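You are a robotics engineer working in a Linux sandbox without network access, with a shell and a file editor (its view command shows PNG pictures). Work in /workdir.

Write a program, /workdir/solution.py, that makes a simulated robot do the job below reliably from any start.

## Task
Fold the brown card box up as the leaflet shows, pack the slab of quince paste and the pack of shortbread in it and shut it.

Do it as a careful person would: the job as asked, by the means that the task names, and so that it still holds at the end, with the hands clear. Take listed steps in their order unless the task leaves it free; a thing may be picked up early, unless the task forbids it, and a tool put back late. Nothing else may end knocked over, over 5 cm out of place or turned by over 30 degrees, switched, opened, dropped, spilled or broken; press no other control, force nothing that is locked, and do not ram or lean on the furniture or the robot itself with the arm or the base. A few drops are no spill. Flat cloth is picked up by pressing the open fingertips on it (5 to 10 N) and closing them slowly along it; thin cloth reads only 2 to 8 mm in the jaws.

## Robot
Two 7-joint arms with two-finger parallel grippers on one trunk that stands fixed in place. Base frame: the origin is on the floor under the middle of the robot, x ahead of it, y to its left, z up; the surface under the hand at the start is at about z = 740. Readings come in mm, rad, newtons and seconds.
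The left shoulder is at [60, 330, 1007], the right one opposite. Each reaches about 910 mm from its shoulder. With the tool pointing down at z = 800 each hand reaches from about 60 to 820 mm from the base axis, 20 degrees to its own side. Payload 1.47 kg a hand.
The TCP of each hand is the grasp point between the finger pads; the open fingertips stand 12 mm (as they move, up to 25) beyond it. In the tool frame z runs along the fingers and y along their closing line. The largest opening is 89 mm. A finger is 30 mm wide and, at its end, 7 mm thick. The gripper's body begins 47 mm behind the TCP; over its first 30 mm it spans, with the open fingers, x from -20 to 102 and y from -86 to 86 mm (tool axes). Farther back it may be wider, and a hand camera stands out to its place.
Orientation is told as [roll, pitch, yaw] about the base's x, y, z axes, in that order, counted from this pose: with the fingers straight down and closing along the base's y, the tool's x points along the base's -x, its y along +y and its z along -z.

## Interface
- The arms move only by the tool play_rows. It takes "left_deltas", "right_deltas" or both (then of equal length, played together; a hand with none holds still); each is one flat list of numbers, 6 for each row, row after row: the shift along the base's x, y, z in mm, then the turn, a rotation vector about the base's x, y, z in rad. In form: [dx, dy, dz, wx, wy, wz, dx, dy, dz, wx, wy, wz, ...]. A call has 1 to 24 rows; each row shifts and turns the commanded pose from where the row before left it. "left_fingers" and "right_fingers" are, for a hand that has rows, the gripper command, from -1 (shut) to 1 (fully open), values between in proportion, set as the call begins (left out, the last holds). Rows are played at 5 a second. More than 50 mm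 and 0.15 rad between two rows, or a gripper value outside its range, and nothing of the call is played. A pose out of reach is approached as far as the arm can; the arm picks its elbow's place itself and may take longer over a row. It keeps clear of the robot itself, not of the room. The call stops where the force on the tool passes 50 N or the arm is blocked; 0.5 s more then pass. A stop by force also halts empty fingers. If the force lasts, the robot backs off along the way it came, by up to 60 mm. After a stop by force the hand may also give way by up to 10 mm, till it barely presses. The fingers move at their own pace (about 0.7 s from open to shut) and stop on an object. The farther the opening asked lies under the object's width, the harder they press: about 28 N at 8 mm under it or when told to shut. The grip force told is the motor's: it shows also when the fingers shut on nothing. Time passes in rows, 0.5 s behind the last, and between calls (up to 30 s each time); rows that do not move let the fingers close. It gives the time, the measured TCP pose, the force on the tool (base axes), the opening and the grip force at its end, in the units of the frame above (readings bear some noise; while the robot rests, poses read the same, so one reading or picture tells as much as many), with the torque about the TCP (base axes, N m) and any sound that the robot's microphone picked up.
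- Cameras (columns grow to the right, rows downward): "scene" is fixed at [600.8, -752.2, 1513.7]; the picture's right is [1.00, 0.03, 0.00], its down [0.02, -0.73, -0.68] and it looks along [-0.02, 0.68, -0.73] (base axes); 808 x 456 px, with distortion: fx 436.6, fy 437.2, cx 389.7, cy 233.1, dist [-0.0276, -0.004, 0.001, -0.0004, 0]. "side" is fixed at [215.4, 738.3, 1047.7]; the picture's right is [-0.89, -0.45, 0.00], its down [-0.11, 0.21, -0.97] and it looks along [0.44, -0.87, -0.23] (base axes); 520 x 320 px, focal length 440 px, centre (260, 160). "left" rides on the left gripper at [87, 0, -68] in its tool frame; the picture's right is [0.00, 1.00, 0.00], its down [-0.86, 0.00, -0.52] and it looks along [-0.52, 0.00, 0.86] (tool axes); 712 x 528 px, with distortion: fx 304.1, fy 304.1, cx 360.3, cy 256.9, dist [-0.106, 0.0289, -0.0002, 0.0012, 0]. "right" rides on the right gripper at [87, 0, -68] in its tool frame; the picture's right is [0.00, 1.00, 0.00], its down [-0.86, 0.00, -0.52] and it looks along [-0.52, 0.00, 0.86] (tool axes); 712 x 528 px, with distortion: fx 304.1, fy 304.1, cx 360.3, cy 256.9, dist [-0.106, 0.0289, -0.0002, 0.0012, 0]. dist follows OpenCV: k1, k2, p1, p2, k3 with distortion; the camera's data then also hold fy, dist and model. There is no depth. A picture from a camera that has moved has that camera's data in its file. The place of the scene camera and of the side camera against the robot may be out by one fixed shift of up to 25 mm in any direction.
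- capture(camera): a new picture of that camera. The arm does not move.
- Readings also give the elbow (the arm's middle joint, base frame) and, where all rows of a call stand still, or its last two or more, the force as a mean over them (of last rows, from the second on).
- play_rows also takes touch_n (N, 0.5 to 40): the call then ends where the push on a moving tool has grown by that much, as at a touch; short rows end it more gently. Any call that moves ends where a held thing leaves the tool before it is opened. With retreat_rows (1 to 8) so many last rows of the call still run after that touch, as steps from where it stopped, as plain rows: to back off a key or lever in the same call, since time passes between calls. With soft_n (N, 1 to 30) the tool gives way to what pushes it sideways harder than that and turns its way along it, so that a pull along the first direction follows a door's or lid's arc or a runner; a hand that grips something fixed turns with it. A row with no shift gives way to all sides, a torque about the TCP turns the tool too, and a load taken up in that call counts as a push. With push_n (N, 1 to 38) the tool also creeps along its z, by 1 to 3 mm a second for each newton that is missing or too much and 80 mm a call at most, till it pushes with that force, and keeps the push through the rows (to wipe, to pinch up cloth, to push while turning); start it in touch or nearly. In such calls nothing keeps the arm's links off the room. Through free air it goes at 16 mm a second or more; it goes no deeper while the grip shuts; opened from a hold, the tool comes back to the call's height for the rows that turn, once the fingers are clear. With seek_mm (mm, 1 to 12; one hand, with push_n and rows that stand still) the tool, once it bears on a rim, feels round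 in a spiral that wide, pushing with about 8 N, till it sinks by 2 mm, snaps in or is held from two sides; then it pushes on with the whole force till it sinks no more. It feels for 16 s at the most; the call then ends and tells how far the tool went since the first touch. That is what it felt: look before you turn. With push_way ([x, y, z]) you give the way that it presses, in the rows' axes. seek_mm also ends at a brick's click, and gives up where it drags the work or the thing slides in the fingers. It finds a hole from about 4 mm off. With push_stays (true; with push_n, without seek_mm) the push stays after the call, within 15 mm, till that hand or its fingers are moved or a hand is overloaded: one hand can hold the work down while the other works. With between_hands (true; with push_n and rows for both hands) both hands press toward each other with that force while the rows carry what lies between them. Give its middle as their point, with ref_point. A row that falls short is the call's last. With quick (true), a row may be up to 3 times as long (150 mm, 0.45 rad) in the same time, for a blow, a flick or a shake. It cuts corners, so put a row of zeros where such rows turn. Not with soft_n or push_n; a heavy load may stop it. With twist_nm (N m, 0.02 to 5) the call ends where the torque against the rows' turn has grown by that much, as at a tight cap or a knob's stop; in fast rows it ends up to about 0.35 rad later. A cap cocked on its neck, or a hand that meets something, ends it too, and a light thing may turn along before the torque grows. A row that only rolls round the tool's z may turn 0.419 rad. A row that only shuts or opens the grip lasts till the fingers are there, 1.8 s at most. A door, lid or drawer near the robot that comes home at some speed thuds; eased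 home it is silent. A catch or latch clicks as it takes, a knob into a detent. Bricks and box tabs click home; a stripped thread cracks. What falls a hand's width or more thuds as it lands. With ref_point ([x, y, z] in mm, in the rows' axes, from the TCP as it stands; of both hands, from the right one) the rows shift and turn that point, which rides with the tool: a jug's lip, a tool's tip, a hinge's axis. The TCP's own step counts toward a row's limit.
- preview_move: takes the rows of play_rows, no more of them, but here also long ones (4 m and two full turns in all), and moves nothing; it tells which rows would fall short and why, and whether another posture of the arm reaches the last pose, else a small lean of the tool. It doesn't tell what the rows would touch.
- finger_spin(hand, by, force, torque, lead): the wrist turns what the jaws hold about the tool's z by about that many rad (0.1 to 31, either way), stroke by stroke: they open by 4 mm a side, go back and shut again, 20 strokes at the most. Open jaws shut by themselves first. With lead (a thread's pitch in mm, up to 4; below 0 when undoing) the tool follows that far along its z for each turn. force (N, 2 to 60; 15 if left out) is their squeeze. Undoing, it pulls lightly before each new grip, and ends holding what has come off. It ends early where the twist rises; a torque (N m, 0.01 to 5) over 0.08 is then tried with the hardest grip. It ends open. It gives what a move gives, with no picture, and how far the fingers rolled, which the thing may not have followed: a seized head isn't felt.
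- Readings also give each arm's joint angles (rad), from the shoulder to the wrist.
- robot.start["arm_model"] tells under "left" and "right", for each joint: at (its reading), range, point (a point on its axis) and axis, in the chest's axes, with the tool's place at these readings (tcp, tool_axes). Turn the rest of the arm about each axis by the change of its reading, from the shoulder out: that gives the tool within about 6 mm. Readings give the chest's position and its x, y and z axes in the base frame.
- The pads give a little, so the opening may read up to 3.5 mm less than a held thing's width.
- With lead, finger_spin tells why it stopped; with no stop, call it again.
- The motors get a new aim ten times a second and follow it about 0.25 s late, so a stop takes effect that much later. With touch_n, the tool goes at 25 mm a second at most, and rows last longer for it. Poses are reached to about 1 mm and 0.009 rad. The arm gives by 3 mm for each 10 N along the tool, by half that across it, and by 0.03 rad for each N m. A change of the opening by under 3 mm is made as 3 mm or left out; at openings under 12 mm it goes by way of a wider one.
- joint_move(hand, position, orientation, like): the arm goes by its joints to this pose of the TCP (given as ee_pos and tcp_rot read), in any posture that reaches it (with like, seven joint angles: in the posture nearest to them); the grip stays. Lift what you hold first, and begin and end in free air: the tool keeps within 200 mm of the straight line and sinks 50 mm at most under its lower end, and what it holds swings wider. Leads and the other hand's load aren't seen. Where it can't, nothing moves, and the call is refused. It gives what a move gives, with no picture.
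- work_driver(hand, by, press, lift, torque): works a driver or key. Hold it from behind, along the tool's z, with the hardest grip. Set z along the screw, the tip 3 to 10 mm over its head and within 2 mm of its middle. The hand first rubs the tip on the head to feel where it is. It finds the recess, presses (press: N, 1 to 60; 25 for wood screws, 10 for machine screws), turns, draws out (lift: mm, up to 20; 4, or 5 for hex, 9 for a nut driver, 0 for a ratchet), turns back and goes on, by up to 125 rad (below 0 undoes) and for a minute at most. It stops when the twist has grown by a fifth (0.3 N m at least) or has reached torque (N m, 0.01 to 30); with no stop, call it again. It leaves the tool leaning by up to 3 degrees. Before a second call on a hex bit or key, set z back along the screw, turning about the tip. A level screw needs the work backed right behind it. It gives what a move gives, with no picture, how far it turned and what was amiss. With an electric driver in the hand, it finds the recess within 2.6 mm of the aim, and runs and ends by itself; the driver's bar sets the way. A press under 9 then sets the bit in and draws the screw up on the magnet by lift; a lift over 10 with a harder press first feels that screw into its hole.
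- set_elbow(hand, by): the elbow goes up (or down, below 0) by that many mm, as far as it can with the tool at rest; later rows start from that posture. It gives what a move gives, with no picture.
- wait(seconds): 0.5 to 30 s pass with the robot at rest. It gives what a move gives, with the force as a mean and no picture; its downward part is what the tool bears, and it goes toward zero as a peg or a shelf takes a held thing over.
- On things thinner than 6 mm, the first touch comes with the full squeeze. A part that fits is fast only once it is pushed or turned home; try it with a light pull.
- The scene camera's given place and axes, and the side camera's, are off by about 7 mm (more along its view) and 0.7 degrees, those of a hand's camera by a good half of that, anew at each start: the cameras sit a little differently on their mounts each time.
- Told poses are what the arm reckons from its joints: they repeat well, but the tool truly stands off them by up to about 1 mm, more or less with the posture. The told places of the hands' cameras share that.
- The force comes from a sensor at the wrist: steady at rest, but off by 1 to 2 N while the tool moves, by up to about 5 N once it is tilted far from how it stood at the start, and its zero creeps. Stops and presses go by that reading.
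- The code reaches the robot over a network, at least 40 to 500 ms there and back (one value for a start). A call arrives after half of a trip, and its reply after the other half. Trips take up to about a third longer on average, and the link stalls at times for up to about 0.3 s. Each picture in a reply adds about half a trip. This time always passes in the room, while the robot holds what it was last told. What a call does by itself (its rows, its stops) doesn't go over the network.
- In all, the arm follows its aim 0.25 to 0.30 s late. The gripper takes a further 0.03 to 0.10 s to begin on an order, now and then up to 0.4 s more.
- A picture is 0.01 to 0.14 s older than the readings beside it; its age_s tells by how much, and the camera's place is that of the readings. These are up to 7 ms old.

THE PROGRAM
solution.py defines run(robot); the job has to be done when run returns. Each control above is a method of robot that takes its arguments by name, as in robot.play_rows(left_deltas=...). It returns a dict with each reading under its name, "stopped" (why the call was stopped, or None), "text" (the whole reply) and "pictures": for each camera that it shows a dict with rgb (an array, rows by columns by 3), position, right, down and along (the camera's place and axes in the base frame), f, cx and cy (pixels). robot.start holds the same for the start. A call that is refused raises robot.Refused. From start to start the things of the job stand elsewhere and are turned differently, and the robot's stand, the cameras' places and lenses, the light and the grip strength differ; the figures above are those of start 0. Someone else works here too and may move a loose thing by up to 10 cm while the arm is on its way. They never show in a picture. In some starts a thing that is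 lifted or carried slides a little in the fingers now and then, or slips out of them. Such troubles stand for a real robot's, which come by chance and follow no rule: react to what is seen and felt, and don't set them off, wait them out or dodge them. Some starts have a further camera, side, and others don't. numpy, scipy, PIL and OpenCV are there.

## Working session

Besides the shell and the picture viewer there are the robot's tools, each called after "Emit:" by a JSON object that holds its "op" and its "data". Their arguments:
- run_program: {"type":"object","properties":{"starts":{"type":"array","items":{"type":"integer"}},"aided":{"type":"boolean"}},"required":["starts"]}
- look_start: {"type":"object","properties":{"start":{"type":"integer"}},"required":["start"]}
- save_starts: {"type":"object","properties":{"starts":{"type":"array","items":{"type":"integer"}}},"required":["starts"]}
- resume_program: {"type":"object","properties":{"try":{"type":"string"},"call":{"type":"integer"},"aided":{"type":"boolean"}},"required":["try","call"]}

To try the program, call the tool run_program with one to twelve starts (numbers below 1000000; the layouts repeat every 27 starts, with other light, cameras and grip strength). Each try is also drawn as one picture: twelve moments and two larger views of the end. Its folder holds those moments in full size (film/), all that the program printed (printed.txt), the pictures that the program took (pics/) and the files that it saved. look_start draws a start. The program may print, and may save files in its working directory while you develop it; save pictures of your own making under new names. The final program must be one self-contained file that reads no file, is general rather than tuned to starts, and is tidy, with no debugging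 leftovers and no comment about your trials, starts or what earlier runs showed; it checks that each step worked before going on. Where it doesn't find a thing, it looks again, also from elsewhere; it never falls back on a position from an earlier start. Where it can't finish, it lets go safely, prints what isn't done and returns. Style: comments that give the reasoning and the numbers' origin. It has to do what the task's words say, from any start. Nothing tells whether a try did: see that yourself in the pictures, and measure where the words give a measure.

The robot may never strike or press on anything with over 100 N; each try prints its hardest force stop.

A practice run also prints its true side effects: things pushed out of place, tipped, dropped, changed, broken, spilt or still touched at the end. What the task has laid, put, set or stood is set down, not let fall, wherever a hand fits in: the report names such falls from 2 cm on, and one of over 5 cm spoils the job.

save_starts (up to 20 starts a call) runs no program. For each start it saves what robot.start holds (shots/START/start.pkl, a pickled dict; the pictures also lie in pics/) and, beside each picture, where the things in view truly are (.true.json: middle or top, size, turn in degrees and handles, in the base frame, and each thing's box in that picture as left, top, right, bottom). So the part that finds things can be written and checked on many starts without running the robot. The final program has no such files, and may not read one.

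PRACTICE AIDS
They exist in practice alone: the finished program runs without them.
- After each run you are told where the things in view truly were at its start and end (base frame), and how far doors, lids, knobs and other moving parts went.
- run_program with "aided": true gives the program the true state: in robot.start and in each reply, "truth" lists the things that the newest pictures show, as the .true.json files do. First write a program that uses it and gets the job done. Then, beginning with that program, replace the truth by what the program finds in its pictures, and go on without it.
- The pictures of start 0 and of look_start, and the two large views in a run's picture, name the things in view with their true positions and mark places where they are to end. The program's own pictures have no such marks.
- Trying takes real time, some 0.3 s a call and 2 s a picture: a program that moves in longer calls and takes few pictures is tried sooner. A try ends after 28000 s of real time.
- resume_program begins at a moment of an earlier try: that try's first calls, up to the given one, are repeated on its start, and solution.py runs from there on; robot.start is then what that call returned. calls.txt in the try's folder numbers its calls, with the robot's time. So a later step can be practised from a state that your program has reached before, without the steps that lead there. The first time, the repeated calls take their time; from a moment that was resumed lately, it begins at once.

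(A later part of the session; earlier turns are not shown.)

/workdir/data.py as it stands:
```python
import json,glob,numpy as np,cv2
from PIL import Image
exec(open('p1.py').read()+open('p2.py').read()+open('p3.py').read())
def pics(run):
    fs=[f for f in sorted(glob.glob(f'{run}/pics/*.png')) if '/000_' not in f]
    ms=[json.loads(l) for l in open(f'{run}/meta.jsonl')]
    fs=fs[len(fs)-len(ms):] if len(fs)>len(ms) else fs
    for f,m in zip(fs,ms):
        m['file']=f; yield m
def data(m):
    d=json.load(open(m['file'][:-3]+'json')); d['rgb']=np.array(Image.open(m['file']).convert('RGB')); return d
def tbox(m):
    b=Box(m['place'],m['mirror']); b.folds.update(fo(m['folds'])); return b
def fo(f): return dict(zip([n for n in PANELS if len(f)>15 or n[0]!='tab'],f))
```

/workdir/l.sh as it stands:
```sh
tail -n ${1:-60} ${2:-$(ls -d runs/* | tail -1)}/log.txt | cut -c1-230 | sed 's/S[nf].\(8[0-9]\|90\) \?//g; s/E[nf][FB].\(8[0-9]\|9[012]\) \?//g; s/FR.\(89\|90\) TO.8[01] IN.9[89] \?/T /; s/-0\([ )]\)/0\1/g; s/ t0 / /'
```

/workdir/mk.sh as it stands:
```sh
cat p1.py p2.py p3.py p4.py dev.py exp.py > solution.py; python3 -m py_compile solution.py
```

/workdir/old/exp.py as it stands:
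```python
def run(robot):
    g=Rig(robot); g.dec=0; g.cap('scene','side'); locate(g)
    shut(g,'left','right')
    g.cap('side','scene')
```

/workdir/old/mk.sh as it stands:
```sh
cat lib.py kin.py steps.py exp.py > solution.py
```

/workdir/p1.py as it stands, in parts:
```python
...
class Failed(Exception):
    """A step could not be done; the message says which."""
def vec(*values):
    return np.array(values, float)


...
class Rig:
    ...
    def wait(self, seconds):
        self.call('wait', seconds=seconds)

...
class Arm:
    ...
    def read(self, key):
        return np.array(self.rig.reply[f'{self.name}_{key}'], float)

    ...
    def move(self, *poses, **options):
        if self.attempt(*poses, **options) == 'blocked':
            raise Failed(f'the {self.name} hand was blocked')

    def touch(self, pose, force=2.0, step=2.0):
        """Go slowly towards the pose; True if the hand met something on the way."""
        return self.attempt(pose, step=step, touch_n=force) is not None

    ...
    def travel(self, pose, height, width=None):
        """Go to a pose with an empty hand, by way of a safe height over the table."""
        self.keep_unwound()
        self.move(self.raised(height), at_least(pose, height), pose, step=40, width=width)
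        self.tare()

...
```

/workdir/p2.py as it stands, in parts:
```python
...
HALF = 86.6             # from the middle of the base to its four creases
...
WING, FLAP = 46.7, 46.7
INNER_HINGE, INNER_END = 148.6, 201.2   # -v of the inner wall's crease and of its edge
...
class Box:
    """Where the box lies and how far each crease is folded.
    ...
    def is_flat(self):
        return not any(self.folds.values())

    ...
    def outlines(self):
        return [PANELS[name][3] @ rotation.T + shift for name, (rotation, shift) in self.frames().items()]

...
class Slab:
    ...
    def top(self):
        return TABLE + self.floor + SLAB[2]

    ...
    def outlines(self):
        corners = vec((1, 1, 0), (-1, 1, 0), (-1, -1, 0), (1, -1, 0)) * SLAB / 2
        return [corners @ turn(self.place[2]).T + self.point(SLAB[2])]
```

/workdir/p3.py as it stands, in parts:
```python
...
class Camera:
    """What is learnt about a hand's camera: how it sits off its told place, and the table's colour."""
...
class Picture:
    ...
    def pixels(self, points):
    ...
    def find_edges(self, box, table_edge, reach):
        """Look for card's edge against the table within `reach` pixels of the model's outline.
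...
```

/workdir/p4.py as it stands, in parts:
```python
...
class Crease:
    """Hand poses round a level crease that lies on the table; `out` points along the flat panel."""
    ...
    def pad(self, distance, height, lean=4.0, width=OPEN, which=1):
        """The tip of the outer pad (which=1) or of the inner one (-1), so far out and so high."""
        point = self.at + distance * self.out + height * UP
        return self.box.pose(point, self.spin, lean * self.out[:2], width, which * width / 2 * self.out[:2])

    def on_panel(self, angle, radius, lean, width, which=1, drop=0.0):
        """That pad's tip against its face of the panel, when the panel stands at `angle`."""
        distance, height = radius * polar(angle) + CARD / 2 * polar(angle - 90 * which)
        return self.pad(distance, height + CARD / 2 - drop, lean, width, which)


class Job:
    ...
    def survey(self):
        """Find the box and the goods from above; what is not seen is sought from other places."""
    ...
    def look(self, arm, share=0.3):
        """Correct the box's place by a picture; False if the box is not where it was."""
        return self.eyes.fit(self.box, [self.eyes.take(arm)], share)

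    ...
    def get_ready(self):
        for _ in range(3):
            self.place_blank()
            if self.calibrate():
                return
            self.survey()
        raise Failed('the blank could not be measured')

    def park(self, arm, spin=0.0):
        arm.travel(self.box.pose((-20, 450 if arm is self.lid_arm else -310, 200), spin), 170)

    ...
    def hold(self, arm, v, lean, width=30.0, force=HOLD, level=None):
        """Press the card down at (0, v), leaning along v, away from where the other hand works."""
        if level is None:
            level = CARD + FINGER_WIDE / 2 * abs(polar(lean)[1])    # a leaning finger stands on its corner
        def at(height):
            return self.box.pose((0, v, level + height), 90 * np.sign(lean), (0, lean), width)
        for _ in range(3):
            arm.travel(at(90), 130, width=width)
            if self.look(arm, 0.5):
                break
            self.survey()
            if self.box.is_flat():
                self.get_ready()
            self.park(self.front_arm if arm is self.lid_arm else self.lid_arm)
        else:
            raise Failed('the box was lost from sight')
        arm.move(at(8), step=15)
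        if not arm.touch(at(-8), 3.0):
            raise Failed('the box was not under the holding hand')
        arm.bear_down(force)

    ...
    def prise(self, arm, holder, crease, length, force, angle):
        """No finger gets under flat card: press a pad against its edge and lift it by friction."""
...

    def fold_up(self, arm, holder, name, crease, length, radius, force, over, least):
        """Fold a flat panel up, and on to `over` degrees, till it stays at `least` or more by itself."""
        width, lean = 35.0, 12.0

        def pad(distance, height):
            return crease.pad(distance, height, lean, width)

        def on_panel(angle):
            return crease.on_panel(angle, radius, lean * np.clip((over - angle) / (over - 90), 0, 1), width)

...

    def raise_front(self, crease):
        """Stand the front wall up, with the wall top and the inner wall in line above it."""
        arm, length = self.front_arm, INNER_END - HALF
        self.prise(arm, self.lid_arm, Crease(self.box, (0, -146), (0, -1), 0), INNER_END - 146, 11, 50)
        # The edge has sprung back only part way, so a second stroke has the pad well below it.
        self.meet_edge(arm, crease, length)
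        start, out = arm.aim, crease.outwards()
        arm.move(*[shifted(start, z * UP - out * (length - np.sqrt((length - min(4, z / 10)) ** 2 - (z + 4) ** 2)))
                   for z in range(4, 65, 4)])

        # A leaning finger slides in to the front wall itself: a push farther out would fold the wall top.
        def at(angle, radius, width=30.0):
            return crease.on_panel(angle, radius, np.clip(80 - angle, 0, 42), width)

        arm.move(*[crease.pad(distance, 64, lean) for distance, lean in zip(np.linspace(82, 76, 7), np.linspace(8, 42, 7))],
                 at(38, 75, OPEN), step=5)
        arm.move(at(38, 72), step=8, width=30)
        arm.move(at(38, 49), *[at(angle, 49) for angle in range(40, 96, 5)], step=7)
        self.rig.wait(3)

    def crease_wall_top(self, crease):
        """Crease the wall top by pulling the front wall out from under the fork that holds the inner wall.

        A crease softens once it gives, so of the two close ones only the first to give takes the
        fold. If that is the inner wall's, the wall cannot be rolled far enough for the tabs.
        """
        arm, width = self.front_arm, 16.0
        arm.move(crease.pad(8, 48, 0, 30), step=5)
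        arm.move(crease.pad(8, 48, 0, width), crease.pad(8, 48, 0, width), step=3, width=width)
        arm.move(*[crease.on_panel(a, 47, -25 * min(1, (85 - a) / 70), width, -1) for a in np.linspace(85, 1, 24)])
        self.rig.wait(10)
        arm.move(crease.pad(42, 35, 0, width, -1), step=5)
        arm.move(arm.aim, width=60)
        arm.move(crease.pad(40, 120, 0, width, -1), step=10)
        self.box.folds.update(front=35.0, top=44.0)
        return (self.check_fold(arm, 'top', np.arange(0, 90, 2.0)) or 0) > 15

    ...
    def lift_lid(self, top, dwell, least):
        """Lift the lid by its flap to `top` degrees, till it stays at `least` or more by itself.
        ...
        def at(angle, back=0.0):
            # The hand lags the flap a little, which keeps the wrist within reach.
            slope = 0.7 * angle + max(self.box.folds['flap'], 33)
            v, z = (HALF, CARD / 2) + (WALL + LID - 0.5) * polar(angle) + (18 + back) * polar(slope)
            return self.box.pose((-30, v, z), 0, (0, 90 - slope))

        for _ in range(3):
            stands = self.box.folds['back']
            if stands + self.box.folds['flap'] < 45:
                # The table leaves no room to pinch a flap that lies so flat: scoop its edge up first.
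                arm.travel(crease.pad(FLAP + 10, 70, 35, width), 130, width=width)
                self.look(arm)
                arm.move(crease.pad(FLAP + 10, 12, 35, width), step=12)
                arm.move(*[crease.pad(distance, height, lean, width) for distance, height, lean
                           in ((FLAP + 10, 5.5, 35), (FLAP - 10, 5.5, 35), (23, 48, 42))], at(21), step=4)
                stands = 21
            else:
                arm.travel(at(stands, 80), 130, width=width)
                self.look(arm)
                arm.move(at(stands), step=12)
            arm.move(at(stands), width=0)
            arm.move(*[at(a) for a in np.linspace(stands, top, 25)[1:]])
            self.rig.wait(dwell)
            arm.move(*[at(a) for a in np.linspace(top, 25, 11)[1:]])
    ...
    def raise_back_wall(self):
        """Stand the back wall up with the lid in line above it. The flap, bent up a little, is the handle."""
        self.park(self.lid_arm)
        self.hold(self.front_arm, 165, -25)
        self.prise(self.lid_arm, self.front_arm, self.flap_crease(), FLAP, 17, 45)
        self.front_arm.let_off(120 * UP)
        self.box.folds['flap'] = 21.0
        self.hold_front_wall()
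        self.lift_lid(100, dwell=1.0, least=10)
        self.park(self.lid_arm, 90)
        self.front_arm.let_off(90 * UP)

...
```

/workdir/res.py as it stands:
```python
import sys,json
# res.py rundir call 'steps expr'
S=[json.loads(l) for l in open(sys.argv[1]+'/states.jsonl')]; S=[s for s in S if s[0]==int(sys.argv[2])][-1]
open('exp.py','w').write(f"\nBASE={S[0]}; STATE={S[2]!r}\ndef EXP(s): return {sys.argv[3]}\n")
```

```bash
cd /workdir && cat > t18.py <<'P'
import sys
exec(open('data.py').read())
out=[]
for run,n in (('runs/059_start69',237),('runs/059_start54',None)):
    S=[json.loads(l) for l in open(run+'/states.jsonl')]
    for m in pics(run):
        if m['n']==n or (n is None and m['tag']=='look/lift_lid' and m['n']>330):
            st=[s for s in S if s[0]<=m['n']][-1][2]
            cam=Camera(); k=0 if m['cam']=='left' else 1; cam.mount,cam.table=vec(*st['cams'][k][0]),vec(*st['cams'][k][1])
            p=Picture(data(m),cam); b=Box(m['est'],m['mirror']); b.folds.update(fo(m['estfolds']))
            im=p.data['rgb'].copy(); nums,px,nr,c=p.find_edges(b,st['edge'],14)
            for o in b.outlines():
                q=np.vstack([np.linspace(a,c_,12) for a,c_ in zip(o,np.roll(o,-1,0))]); cv2.polylines(im,[p.pixels(q).astype(np.int32)],True,(0,255,255),1)
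            for x in px: cv2.circle(im,tuple(int(v) for v in x),2,(255,0,0),-1)
            print(m['n'],len(nums),c); out.append(im)
Image.fromarray(np.hstack(out)).save('v.png')
P
python3 t18.py
```

```text
237 15 59
356 88 133
```

View /workdir/v.png

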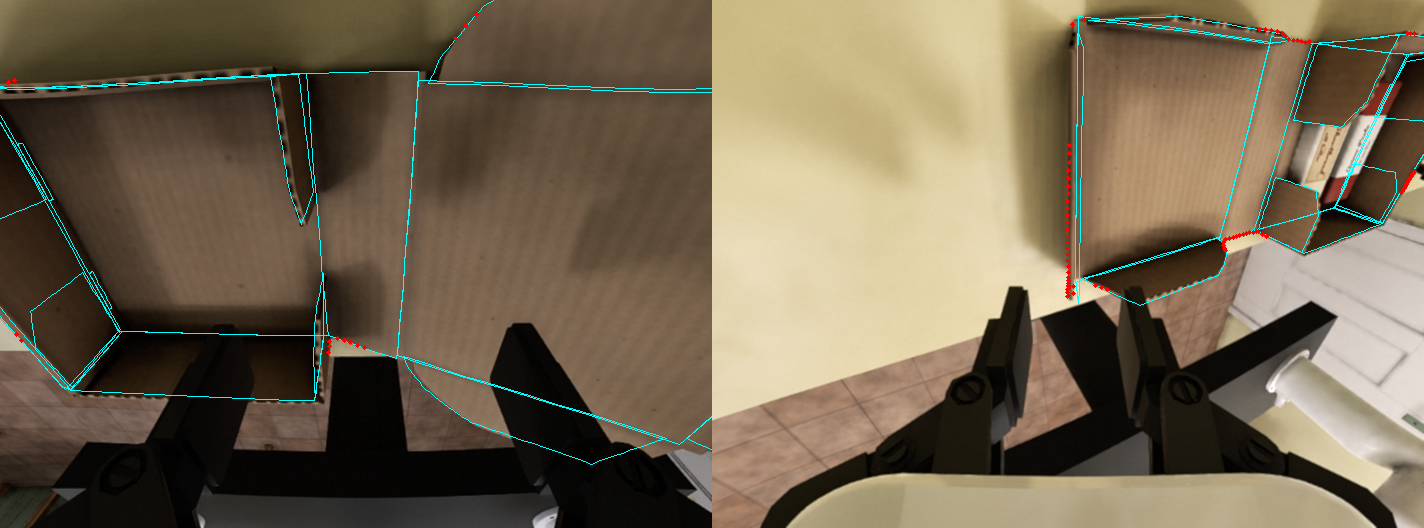

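```bash
cd /workdir && python3 - <<'P'
s=open('p4.py').read()
old=s[s.index("        for _ in range(3):\n            arm.travel(at(90), 130, width=width)"):s.index("        arm.move(at(8), step=15)\n        if not arm.touch(at(-8), 3.0):")]
new='''        for attempt in range(6):
            # From low down, the hand's shadow may hide the outline; so every second look is from higher up.
            arm.travel(at(200 if attempt % 2 else 90), 130, width=width)
            if self.look(arm, 0.5):
                break
            if attempt % 2:
                self.survey()
                if self.box.is_flat():
                    self.get_ready()
                self.park(self.front_arm if arm is self.lid_arm else self.lid_arm)
        else:
            raise Failed('the box was lost from sight')
'''
s=s.replace(old,new).replace("        arm.move(at(8), step=15)\n        if not arm.touch(at(-8), 3.0):","        arm.move(at(90), at(8), step=15)\n        if not arm.touch(at(-8), 3.0):")
old=s[s.index("    def raise_front(self, crease):"):s.index("    def crease_wall_top(self, crease):")]
new='''    def raise_front(self, crease):
        """Stand the front wall up, with the wall top and the inner wall above it."""
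        arm, width = self.front_arm, 30.0

        def at(angle, radius):
            return crease.on_panel(angle, radius, np.clip(80 - angle, 0, 42), width)

        # Prised at the far edge, it is the wall top that gives. It keeps enough to let a finger under.
        self.prise(arm, self.lid_arm, Crease(self.box, (0, -146), (0, -1), 0), INNER_END - 146, 11, 60)
        self.scoop(arm, crease, INNER_END - HALF - 2, width)
        # The leaning finger slides on to the front wall itself: a push farther out would fold the wall top.
        arm.move(at(20, 97), at(40, 88), at(38, 72), step=5)
        arm.move(at(38, 49), *[at(angle, 49) for angle in range(40, 96, 5)], step=7)
        self.rig.wait(3)

'''
s=s.replace(old,new)
s=s.replace('''    def fold_up(self, arm, holder, name,''','''    def scoop(self, arm, crease, length, width):
        """Slide a leaning finger along the table and in under the edge of a panel that has been prised."""
        arm.move(crease.pad(length + 12, 60, 35, width), step=12, width=width)
        arm.move(crease.pad(length + 12, 12, 35, width), step=12)
        arm.move(crease.pad(length + 10, 5.5, 35, width), crease.pad(length - 9, 5.5, 35, width), step=4)

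    def fold_up(self, arm, holder, name,''')
s=s.replace('''                arm.move(crease.pad(FLAP + 10, 12, 35, width), step=12)
                arm.move(*[crease.pad(distance, height, lean, width) for distance, height, lean
                           in ((FLAP + 10, 5.5, 35), (FLAP - 10, 5.5, 35), (23, 48, 42))], at(21), step=4)
''','''                self.scoop(arm, crease, FLAP - 1, width)
                arm.move(crease.pad(23, 48, 42, width), at(21), step=4)
''')
s=s.replace("slope = 0.7 * angle + max(self.box.folds['flap'], 33)","slope = 0.75 * angle + max(self.box.folds['flap'], 33)")
s=s.replace("self.lift_lid(100, dwell=1.0, least=10)","self.lift_lid(98, dwell=1.0, least=10)")
open('p4.py','w').write(s)
P
python3 res.py runs/059_start55 160 '[x[1] for x in s.steps()[4:]]' && sh mk.sh; grep -n "^[0-9]* *.*" runs/059_start55/calls.txt | sed -n '158,162p' | cut -c1-120
```

```text
158:158 403.7 s play_rows
159:159 405.2 s play_rows
160:160 406.6 s play_rows
161:161 409.0 s play_rows
162:162 409.1 s capture
```

Emit:
{"op": "resume_program", "data": {"try": "059_start55", "call": 160, "aided": true}}

```text
start 55: the program ran to its end; ended at 668 s after 116 calls; force stops 0; side effects: none; picture: runs/060_start55/film.png
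truly, at the start (base frame, mm): brown card box middle [572.0, -37.0, 741.0], turned -7.0 degrees; slab of quince paste middle [650.0, -476.0, 748.0], turned 33.0 degrees; brown card box inside top [572.0, -36.0, 743.0], turned -7.0 degrees; pack of shortbread middle [545.0, 409.0, 748.0], turned -76.0 degrees; brown card box inner wall middle [550.0, -212.0, 741.0], turned to -0.0 degrees (shut 90.0, open 0.0); brown card box wall top middle [553.0, -182.0, 741.0], turned to -0.0 degrees (shut 90.0, open 0.0); brown card box front wall middle [557.0, -151.0, 741.0], turned to -0.0 degrees (shut 90.0, open 0.0); brown card box right front ear middle [671.0, -163.0, 741.0], turned to -0.0 degrees (shut 90.0, open 0.0); brown card box left front ear middle [444.0, -135.0, 741.0], turned to -0.0 degrees (shut 90.0, open 0.0); brown card box right side middle [685.0, -52.0, 741.0], turned to -0.0 degrees (shut 90.0, open 0.0); brown card box left back ear middle [472.0, 88.0, 741.0], turned to 0.0 degrees (shut 90.0, open 0.0); brown card box left lid wing middle [497.0, 200.0, 741.0], turned to 0.0 degrees (shut 90.0, open 0.0); brown card box left side middle [458.0, -23.0, 741.0], turned to -0.0 degrees (shut 90.0, open 0.0); brown card box back wall middle [586.0, 76.0, 741.0], turned to -0.0 degrees (shut 90.0, open 0.0); brown card box lid middle [599.0, 184.0, 741.0], turned to 0.0 degrees (shut 90.0, open 0.0); brown card box right back ear middle [699.0, 60.0, 741.0], turned to 0.0 degrees (shut 90.0, open 0.0)
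truly, at the end (base frame, mm): brown card box middle [514.0, -116.0, 741.0], turned -1.0 degrees; slab of quince paste middle [650.0, -476.0, 748.0], turned 33.0 degrees; brown card box inside top [514.0, -115.0, 743.0], turned -1.0 degrees; pack of shortbread middle [547.0, 429.0, 748.0], turned -76.0 degrees; brown card box left front ear middle [447.0, -202.0, 776.0], turned to 82.8 degrees (shut 90.0, open 0.0); brown card box left back ear middle [449.0, -32.0, 776.0], turned to 89.0 degrees (shut 90.0, open 0.0); brown card box right back ear middle [581.0, -32.0, 776.0], turned to 87.1 degrees (shut 90.0, open 0.0); brown card box right front ear middle [579.0, -203.0, 776.0], turned to 83.8 degrees (shut 90.0, open 0.0); brown card box right side middle [608.0, -117.0, 768.0], turned to 73.8 degrees (shut 90.0, open 0.0); brown card box left side middle [420.0, -115.0, 768.0], turned to 73.9 degrees (shut 90.0, open 0.0); brown card box inner wall middle [513.0, -224.0, 748.0], turned to 24.1 degrees (shut 90.0, open 0.0); brown card box wall top middle [512.0, -254.0, 750.0], turned to 154.7 degrees (shut 90.0, open 0.0); brown card box front wall middle [513.0, -230.0, 745.0], turned to 8.2 degrees (shut 90.0, open 0.0); brown card box back wall middle [515.0, -2.0, 742.0], turned to 0.1 degrees (shut 90.0, open 0.0); brown card box lid middle [516.0, 107.0, 742.0], turned to -0.1 degrees (shut 90.0, open 0.0); brown card box right lid wing middle [620.0, 109.0, 742.0], turned to 0.1 degrees (shut 90.0, open 0.0)
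truly, parts that move: brown card box inner wall turns from 90 (shut) to 0 (open) degrees: -0 at the start, -0.7 to 25.4 on the way, 24.1 at the end; brown card box wall top turns from 90 (shut) to 0 (open) degrees: -0 at the start, -0 to 158.1 on the way, 154.7 at the end; brown card box front wall turns from 90 (shut) to 0 (open) degrees: -0 at the start, -0.1 to 51.7 on the way, 8.2 at the end; brown card box right front ear turns from 90 (shut) to 0 (open) degrees: -0 at the start, -2.7 to 143.1 on the way, 83.8 at the end; brown card box left front ear turns from 90 (shut) to 0 (open) degrees: -0 at the start, -2.3 to 148.6 on the way, 82.8 at the end; brown card box right side turns from 90 (shut) to 0 (open) degrees: -0 at the start, -0 to 135.8 on the way, 73.8 at the end; brown card box left back ear turns from 90 (shut) to 0 (open) degrees: 0 at the start, -2.2 to 150.6 on the way, 89 at the end; brown card box left lid wing turns from 90 (shut) to 0 (open) degrees: 0 at the start, 0 to 0.2 on the way, 0.2 at the end
FAILED the tabs of the inner wall did not click into their slots
```

```bash
cd /workdir && sh l.sh 300 | cut -c1-170 | sed -E 's/Hf\([^)]*\) //' | head -52
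```

```text
== fold_front 160 407s
161 hold:924 H(0 25 98) f(0 0 0) w0  | 514 -114 0 
   fit True 77 78 moved 0.9 1.1 0.1 err 1.0 -0.8 -0.1 
163 hold:934 H(0 25 17) f(1 0 1) w0  
164 hold:935 H(1 25 9) f(1 0 1) w0 TOUCH | 514 -114 0 
165 hold:937 H(1 25 8) f(1 -1 27) w0  
166 prise:959 F(0 -162 81) f(0 0 0) w89  
167 brace:946 H(1 25 8) f(0 6 28) w0  
   fit True 93 116 moved -0.0 -0.6 -0.4 err 0.6 -0.9 -0.5 
169 meet_edge:952 F(0 -163 -4) f(0 0 0) w89  
170 meet_edge:953 F(0 -164 -10) f(0 0 1) w89 TOUCH 
171 meet_edge:954 F(0 -155 -10) f(0 0 2) w89  | 514 -114 0 
172 prise:964 F(0 -155 -10) f(2 -12 0) w89  
173 prise:966 F(0 -130 39) f(-1 -5 2) w89  | 514 -114 0 TO=41 IN=15 
174 prise:968 F(0 -150 39) f(0 0 0) w89  | 514 -114 0 TO=15 
175 brace:946 H(1 25 8) f(-1 2 29) w0  | 514 -114 0 TO=15 
176 scoop:977 F(-1 -199 69) f(0 0 -1) w30  
177 scoop:978 F(0 -200 20) f(0 -1 0) w30  
178 scoop:979 F(0 -178 15) f(0 -2 0) w30  | 514 -114 0 TO=16 
179 raise_front:1074 F(1 -137 56) f(-1 -7 2) w30  | 514 -114 0 FR=18 TO=45 IN=11 
180 raise_front:1075 F(0 -69 51) f(0 0 0) w30  | 514 -114 0 FR=4 TO=58 
181 raise_front:1076  
== crease_wall_top 181 450s
182 crease_wall_top:1085 F(-1 -80 48) f(0 0 0) w30  
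183 crease_wall_top:1086 F(0 -87 48) f(0 0 0) w16  
184 crease_wall_top:1087 F(0 -140 9) f(1 0 1) w16  | 514 -114 0 TO=45 
185 crease_wall_top:1088 Ff(1 0 2)  | 514 -114 0 TO=44 
186 crease_wall_top:1089 F(1 -137 35) f(0 0 0) w16  | 514 -114 0 FR=3 TO=44 
187 crease_wall_top:1090 F(1 -136 35) f(0 0 0) w60  | 514 -115 0 FR=3 TO=44 
188 crease_wall_top:1091 F(0 -135 120) f(0 0 0) w60  
   fold TO 7.8 27.00
190 prise:959 F(0 -163 81) f(0 0 0) w89  
191 brace:946 H(0 25 8) f(0 6 29) w0  
   fit True 34 110 moved -0.0 1.2 0.5 err 0.3 0.7 0.3 
193 meet_edge:952 F(-1 -163 -5) f(0 0 0) w89  
194 meet_edge:953 F(0 -163 -10) f(0 0 0) w89 TOUCH 
195 meet_edge:954 F(0 -156 -10) f(0 0 0) w89  
196 prise:964 F(0 -134 -9) f(0 0 0) w89  
197 prise:966 F(0 -70 40) f(-1 -4 1) w89  | 514 -115 0 FR=46 TO=92 
198 prise:968 F(0 -90 39) f(0 0 0) w89  | 514 -115 0 FR=27 TO=67 
199 brace:946 H(1 23 8) f(1 2 28) w0  
200 scoop:977 F(-1 -199 69) f(0 0 0) w30  | 514 -115 0 FR=16 TO=49 
201 scoop:978 F(0 -199 20) f(0 0 0) w30  
202 scoop:979 F(0 -177 14) f(0 0 0) w30  
203 raise_front:1074 F(1 -134 55) f(0 -1 1) w30  | 514 -115 0 FR=24 TO=88 IN=4 
204 raise_front:1075 F(1 -74 54) f(-2 -7 8) w32  | 514 -115 0 FR=51 TO=109 IN=6 EnF=136 EfF=136 
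205 raise_front:1076 Ff(-2 -7 8)  | 514 -115 0 FR=52 TO=109 IN=6 EnF=138 EfF=138 
== crease_wall_top 205 511s
206 crease_wall_top:1085 F(1 -79 53) f(-4 -1 11) w32  | 514 -115 0 FR=45 TO=110 IN=6 EnF=114 EfF=113 
207 crease_wall_top:1086 F(1 -87 54) f(0 -1 2) w14 LEFT | 514 -115 0 FR=44 TO=110 IN=6 EnF=111 EfF=111 
208 crease_wall_top:1086 F(1 -89 52) f(-4 -5 10) w17  | 514 -115 0 FR=43 TO=111 IN=6 EnF=110 EfF=110 
209 crease_wall_top:1087 F(2 -137 11) f(0 3 9) w15  | 514 -115 0 TO=158 IN=7 EnF=99 EfF=99 
```

```bash
cd /workdir && python3 - <<'P'
s=open('p4.py').read()
old=s[s.index("        # The leaning finger slides on to the front wall itself"):s.index("        self.rig.wait(3)\n\n    def crease_wall_top")]
new='''        # The tip stays low till it is under the front wall itself: a push farther out would fold the wall top.
        arm.move(crease.pad(85, 7, 42, width), crease.pad(65, 7, 42, width), step=4)
        arm.move(crease.pad(48, 7, 42, width), step=4)
        arm.move(*[at(angle, 49) for angle in range(10, 41, 5)], step=7)
        arm.move(*[at(angle, 49) for angle in range(45, 96, 5)], step=7)
'''
s=s.replace(old,new)
s=s.replace("INNER_END - 146, 11, 60)","INNER_END - 146, 11, 56)")
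open('p4.py','w').write(s)
P
python3 res.py runs/059_start55 160 '[s.fold_front]' && sh mk.sh
```

```text
(no output)
```

Emit:
{"op": "resume_program", "data": {"try": "059_start55", "call": 160, "aided": true}}

```text
start 55: the program ran to its end; ended at 524 s after 53 calls; force stops 0; side effects: none; picture: runs/061_start55/film.png
truly, at the start (base frame, mm): brown card box middle [572.0, -37.0, 741.0], turned -7.0 degrees; slab of quince paste middle [650.0, -476.0, 748.0], turned 33.0 degrees; brown card box inside top [572.0, -36.0, 743.0], turned -7.0 degrees; pack of shortbread middle [545.0, 409.0, 748.0], turned -76.0 degrees; brown card box inner wall middle [550.0, -212.0, 741.0], turned to -0.0 degrees (shut 90.0, open 0.0); brown card box wall top middle [553.0, -182.0, 741.0], turned to -0.0 degrees (shut 90.0, open 0.0); brown card box front wall middle [557.0, -151.0, 741.0], turned to -0.0 degrees (shut 90.0, open 0.0); brown card box right front ear middle [671.0, -163.0, 741.0], turned to -0.0 degrees (shut 90.0, open 0.0); brown card box left front ear middle [444.0, -135.0, 741.0], turned to -0.0 degrees (shut 90.0, open 0.0); brown card box right side middle [685.0, -52.0, 741.0], turned to -0.0 degrees (shut 90.0, open 0.0); brown card box left back ear middle [472.0, 88.0, 741.0], turned to 0.0 degrees (shut 90.0, open 0.0); brown card box left lid wing middle [497.0, 200.0, 741.0], turned to 0.0 degrees (shut 90.0, open 0.0); brown card box left side middle [458.0, -23.0, 741.0], turned to -0.0 degrees (shut 90.0, open 0.0); brown card box back wall middle [586.0, 76.0, 741.0], turned to -0.0 degrees (shut 90.0, open 0.0); brown card box lid middle [599.0, 184.0, 741.0], turned to 0.0 degrees (shut 90.0, open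 0.0); brown card box right back ear middle [699.0, 60.0, 741.0], turned to 0.0 degrees (shut 90.0, open 0.0)
truly, at the end (base frame, mm): brown card box middle [513.0, -115.0, 741.0], turned 0.0 degrees; slab of quince paste middle [650.0, -476.0, 748.0], turned 33.0 degrees; brown card box inside top [513.0, -113.0, 743.0], turned 0.0 degrees; pack of shortbread middle [547.0, 429.0, 748.0], turned -76.0 degrees; brown card box right back ear middle [572.0, -31.0, 770.0], turned to 87.2 degrees (shut 90.0, open 0.0); brown card box left back ear middle [456.0, -31.0, 770.0], turned to 89.1 degrees (shut 90.0, open 0.0); brown card box wall top middle [513.0, -198.0, 797.0], turned to 80.3 degrees (shut 90.0, open 0.0); brown card box right side middle [600.0, -116.0, 769.0], turned to 88.7 degrees (shut 90.0, open 0.0); brown card box left side middle [426.0, -114.0, 769.0], turned to 88.7 degrees (shut 90.0, open 0.0); brown card box inner wall middle [513.0, -195.0, 771.0], turned to 98.8 degrees (shut 90.0, open 0.0); brown card box back wall middle [514.0, -1.0, 742.0], turned to 0.1 degrees (shut 90.0, open 0.0); brown card box front wall middle [513.0, -202.0, 769.0], turned to 89.6 degrees (shut 90.0, open 0.0); brown card box right front ear middle [571.0, -199.0, 770.0], turned to 89.6 degrees (shut 90.0, open 0.0); brown card box left front ear middle [455.0, -198.0, 770.0], turned to 89.6 degrees (shut 90.0, open 0.0); brown card box lid middle [515.0, 108.0, 742.0], turned to -0.1 degrees (shut 90.0, open 0.0); brown card box right lid wing middle [618.0, 111.0, 742.0], turned to 0.1 degrees (shut 90.0, open 0.0)
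truly, parts that move: brown card box inner wall turns from 90 (shut) to 0 (open) degrees: -0 at the start, -0.7 to 102.3 on the way, 98.8 at the end; brown card box wall top turns from 90 (shut) to 0 (open) degrees: -0 at the start, -0 to 96.1 on the way, 80.3 at the end; brown card box front wall turns from 90 (shut) to 0 (open) degrees: -0 at the start, -0 to 91.7 on the way, 89.6 at the end; brown card box right front ear turns from 90 (shut) to 0 (open) degrees: -0 at the start, -0 to 106.5 on the way, 89.6 at the end; brown card box left front ear turns from 90 (shut) to 0 (open) degrees: -0 at the start, -0 to 107 on the way, 89.6 at the end; brown card box right side turns from 90 (shut) to 0 (open) degrees: -0 at the start, -0 to 89.9 on the way, 88.7 at the end; brown card box left back ear turns from 90 (shut) to 0 (open) degrees: 0 at the start, 0 to 89.2 on the way, 89.1 at the end; brown card box left lid wing turns from 90 (shut) to 0 (open) degrees: 0 at the start, 0 to 0.2 on the way, 0.2 at the end
```

```bash
cd /workdir && sh l.sh 300 | cut -c1-170 | sed -E 's/Hf\([^)]*\) //; s/\| 51[0-9] -11[0-9] -?[0-9]/|/' | sed -n '13,60p'
```

```text
172 prise:964 F(0 -155 -10) f(0 -11 0) w89  
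173 prise:966 F(0 -134 37) f(-1 -6 3) w89  | FR=2 TO=34 IN=15 
174 prise:968 F(0 -153 38) f(0 0 0) w89  | TO=11 
175 brace:946 H(0 26 8) f(0 2 29) w0  
176 scoop:977 F(1 -199 69) f(0 -1 0) w30  
177 scoop:978 F(0 -200 19) f(0 -1 0) w30  
178 scoop:979 F(0 -178 15) f(0 -3 0) w30  | TO=14 
179 raise_front:1074 F(-1 -141 17) f(0 -3 -1) w30  | FR=10 TO=21 IN=5 
180 raise_front:1075 F(-1 -125 17) f(0 -5 -1) w30  | FR=15 TO=24 IN=6 
181 raise_front:1076 F(-1 -114 41) f(0 -2 -3) w30  | FR=40 TO=14 
182 raise_front:1077 F(0 -71 51) f(-1 -5 1) w30  | FR=92 TO=13 Sn=79 EnF=97 EfF=97 
183 raise_front:1078 Ff(-1 -5 1)  | FR=92 TO=13 Sn=79 EnF=98 EfF=98 
== crease_wall_top 183 452s
184 crease_wall_top:1087 F(0 -80 48) f(0 -1 0) w30  | FR=82 TO=13 Sn=79 
185 crease_wall_top:1088 F(0 -87 48) f(0 -2 0) w16  
186 crease_wall_top:1089 F(1 -141 10) f(-1 -1 5) w16  | FR=3 TO=91 IN=11 Sn=79 
187 crease_wall_top:1090 Ff(-1 -1 4)  | TO=92 IN=10 Sn=79 
188 crease_wall_top:1091 F(0 -137 36) f(0 -1 0) w16  | FR=26 TO=54 Sn=79 
189 crease_wall_top:1092 F(1 -136 35) f(0 0 0) w60  | FR=26 TO=53 Sn=79 
190 crease_wall_top:1093 F(0 -135 120) f(0 0 0) w60  
   fold TO 42.6 27.00
== tuck_inner_wall 191 476s
192 tuck_inner_wall:1110 F(0 -179 110) f(0 -1 0) w42  
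193 tuck_inner_wall:1111 F(0 -155 53) f(1 -1 0) w42  | FR=31 TO=58 Sn=79 
194 tuck_inner_wall:1112 F(0 -76 63) f(1 -3 2) w42  | FR=82 TO=66 IN=3 Sn=79 Sf=79 
195 tuck_inner_wall:1113 F(0 -68 54) f(0 1 8) w42  | FR=89 TO=74 IN=11 EnF=107 EfF=106 
196 tuck_inner_wall:1114 F(0 -68 10) f(1 0 2) w41  | FR=88 TO=95 IN=48 
197 tuck_inner_wall:1114 F(0 -68 5) f(1 1 1) w41  | FR=88 TO=96 IN=48 
198 tuck_inner_wall:1117 F(-1 -73 4) f(1 3 0) w31  | FR=89 TO=96 IN=60 
199 tuck_inner_wall:1117 F(-2 -78 5) f(1 -1 0) w21 LEFT | FR=89 TO=75 IN=92 
200 tuck_inner_wall:1117 F(-1 -78 9) f(-1 -3 -3) w21  | FR=89 TO=80 IN=87 
201 tuck_inner_wall:1117 F(-1 -79 11) f(0 0 -9) w18  | t1 FR=89 TO=77 IN=92 
202 tuck_inner_wall:1117 F(2 -83 15) f(1 -2 -1) w10 LEFT | FR=90 TO=77 IN=102 
203 tuck_inner_wall:1117 F(1 -83 15) f(2 -2 1) w10  
204 tuck_inner_wall:1117 F(0 -84 14) f(1 -2 2) w9  | FR=90 TO=79 IN=101 
205 tuck_inner_wall:1119 F(0 -84 13) f(-1 -1 32) w10 heard: click, click  | FR=90 TO=80 IN=100 
206 tuck_inner_wall:1120 F(0 -84 14) f(0 0 0) w30  | T 
207 tuck_inner_wall:1121 F(-5 -84 88) f(0 0 0) w30  
   fit True 75 122 moved 2.2 -0.4 -0.0 err 3.3 -0.0 -0.3 
== press_tabs_home 208 512s
209 press_tabs_home:1128 F(-1 -82 65) f(0 0 0) w0  
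210 press_tabs_home:1130 F(-1 -81 58) f(0 0 0) w0 TOUCH 
211 press_tabs_home:1134 F(-1 -81 117) f(0 0 0) w0  
212 park:912 F(-21 -310 200) f(0 0 0) w0  
213 fold_front:1155 H(-3 24 119) f(1 0 0) w0  | T 
DONE | T [([650.0, -476.0, 748.0], 33.0), ([547.0, 429.0, 748.0], -76.0)]
```

```bash
cd /workdir && python3 - <<'P'
s=open('p4.py').read()
old=s[s.index("        arm.move(crease.pad(85, 7, 42, width), crease.pad(65"):s.index("        self.rig.wait(3)\n\n    def crease_wall_top")]
new='''        arm.move(crease.pad(85, 7, 42, width), crease.pad(48, 7, 42, width), step=4)
        arm.move(*[crease.on_panel(angle, 49, np.clip(80 - angle, 0, 42), width) for angle in range(10, 96, 5)], step=7)
'''
s=s.replace(old,new)
s=s.replace('''        arm, width = self.front_arm, 30.0

        def at(angle, radius):
            return crease.on_panel(angle, radius, np.clip(80 - angle, 0, 42), width)

''','''        arm, width = self.front_arm, 30.0
''')
s=s.replace("INNER_END - 146, 11, 56)","INNER_END - 146, 11, 58)")
open('p4.py','w').write(s)
P
: > exp.py; sh mk.sh; sed -n '/def raise_front/,/def crease_wall_top/p' p4.py
```

```text
    def raise_front(self, crease):
        """Stand the front wall up, with the wall top and the inner wall above it."""
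        arm, width = self.front_arm, 30.0
        # Prised at the far edge, it is the wall top that gives. It keeps enough to let a finger under.
        self.prise(arm, self.lid_arm, Crease(self.box, (0, -146), (0, -1), 0), INNER_END - 146, 11, 58)
        self.scoop(arm, crease, INNER_END - HALF - 2, width)
        # The tip stays low till it is under the front wall itself: a push farther out would fold the wall top.
        arm.move(crease.pad(85, 7, 42, width), crease.pad(48, 7, 42, width), step=4)
        arm.move(*[crease.on_panel(angle, 49, np.clip(80 - angle, 0, 42), width) for angle in range(10, 96, 5)], step=7)
        self.rig.wait(3)

    def crease_wall_top(self, crease):
```

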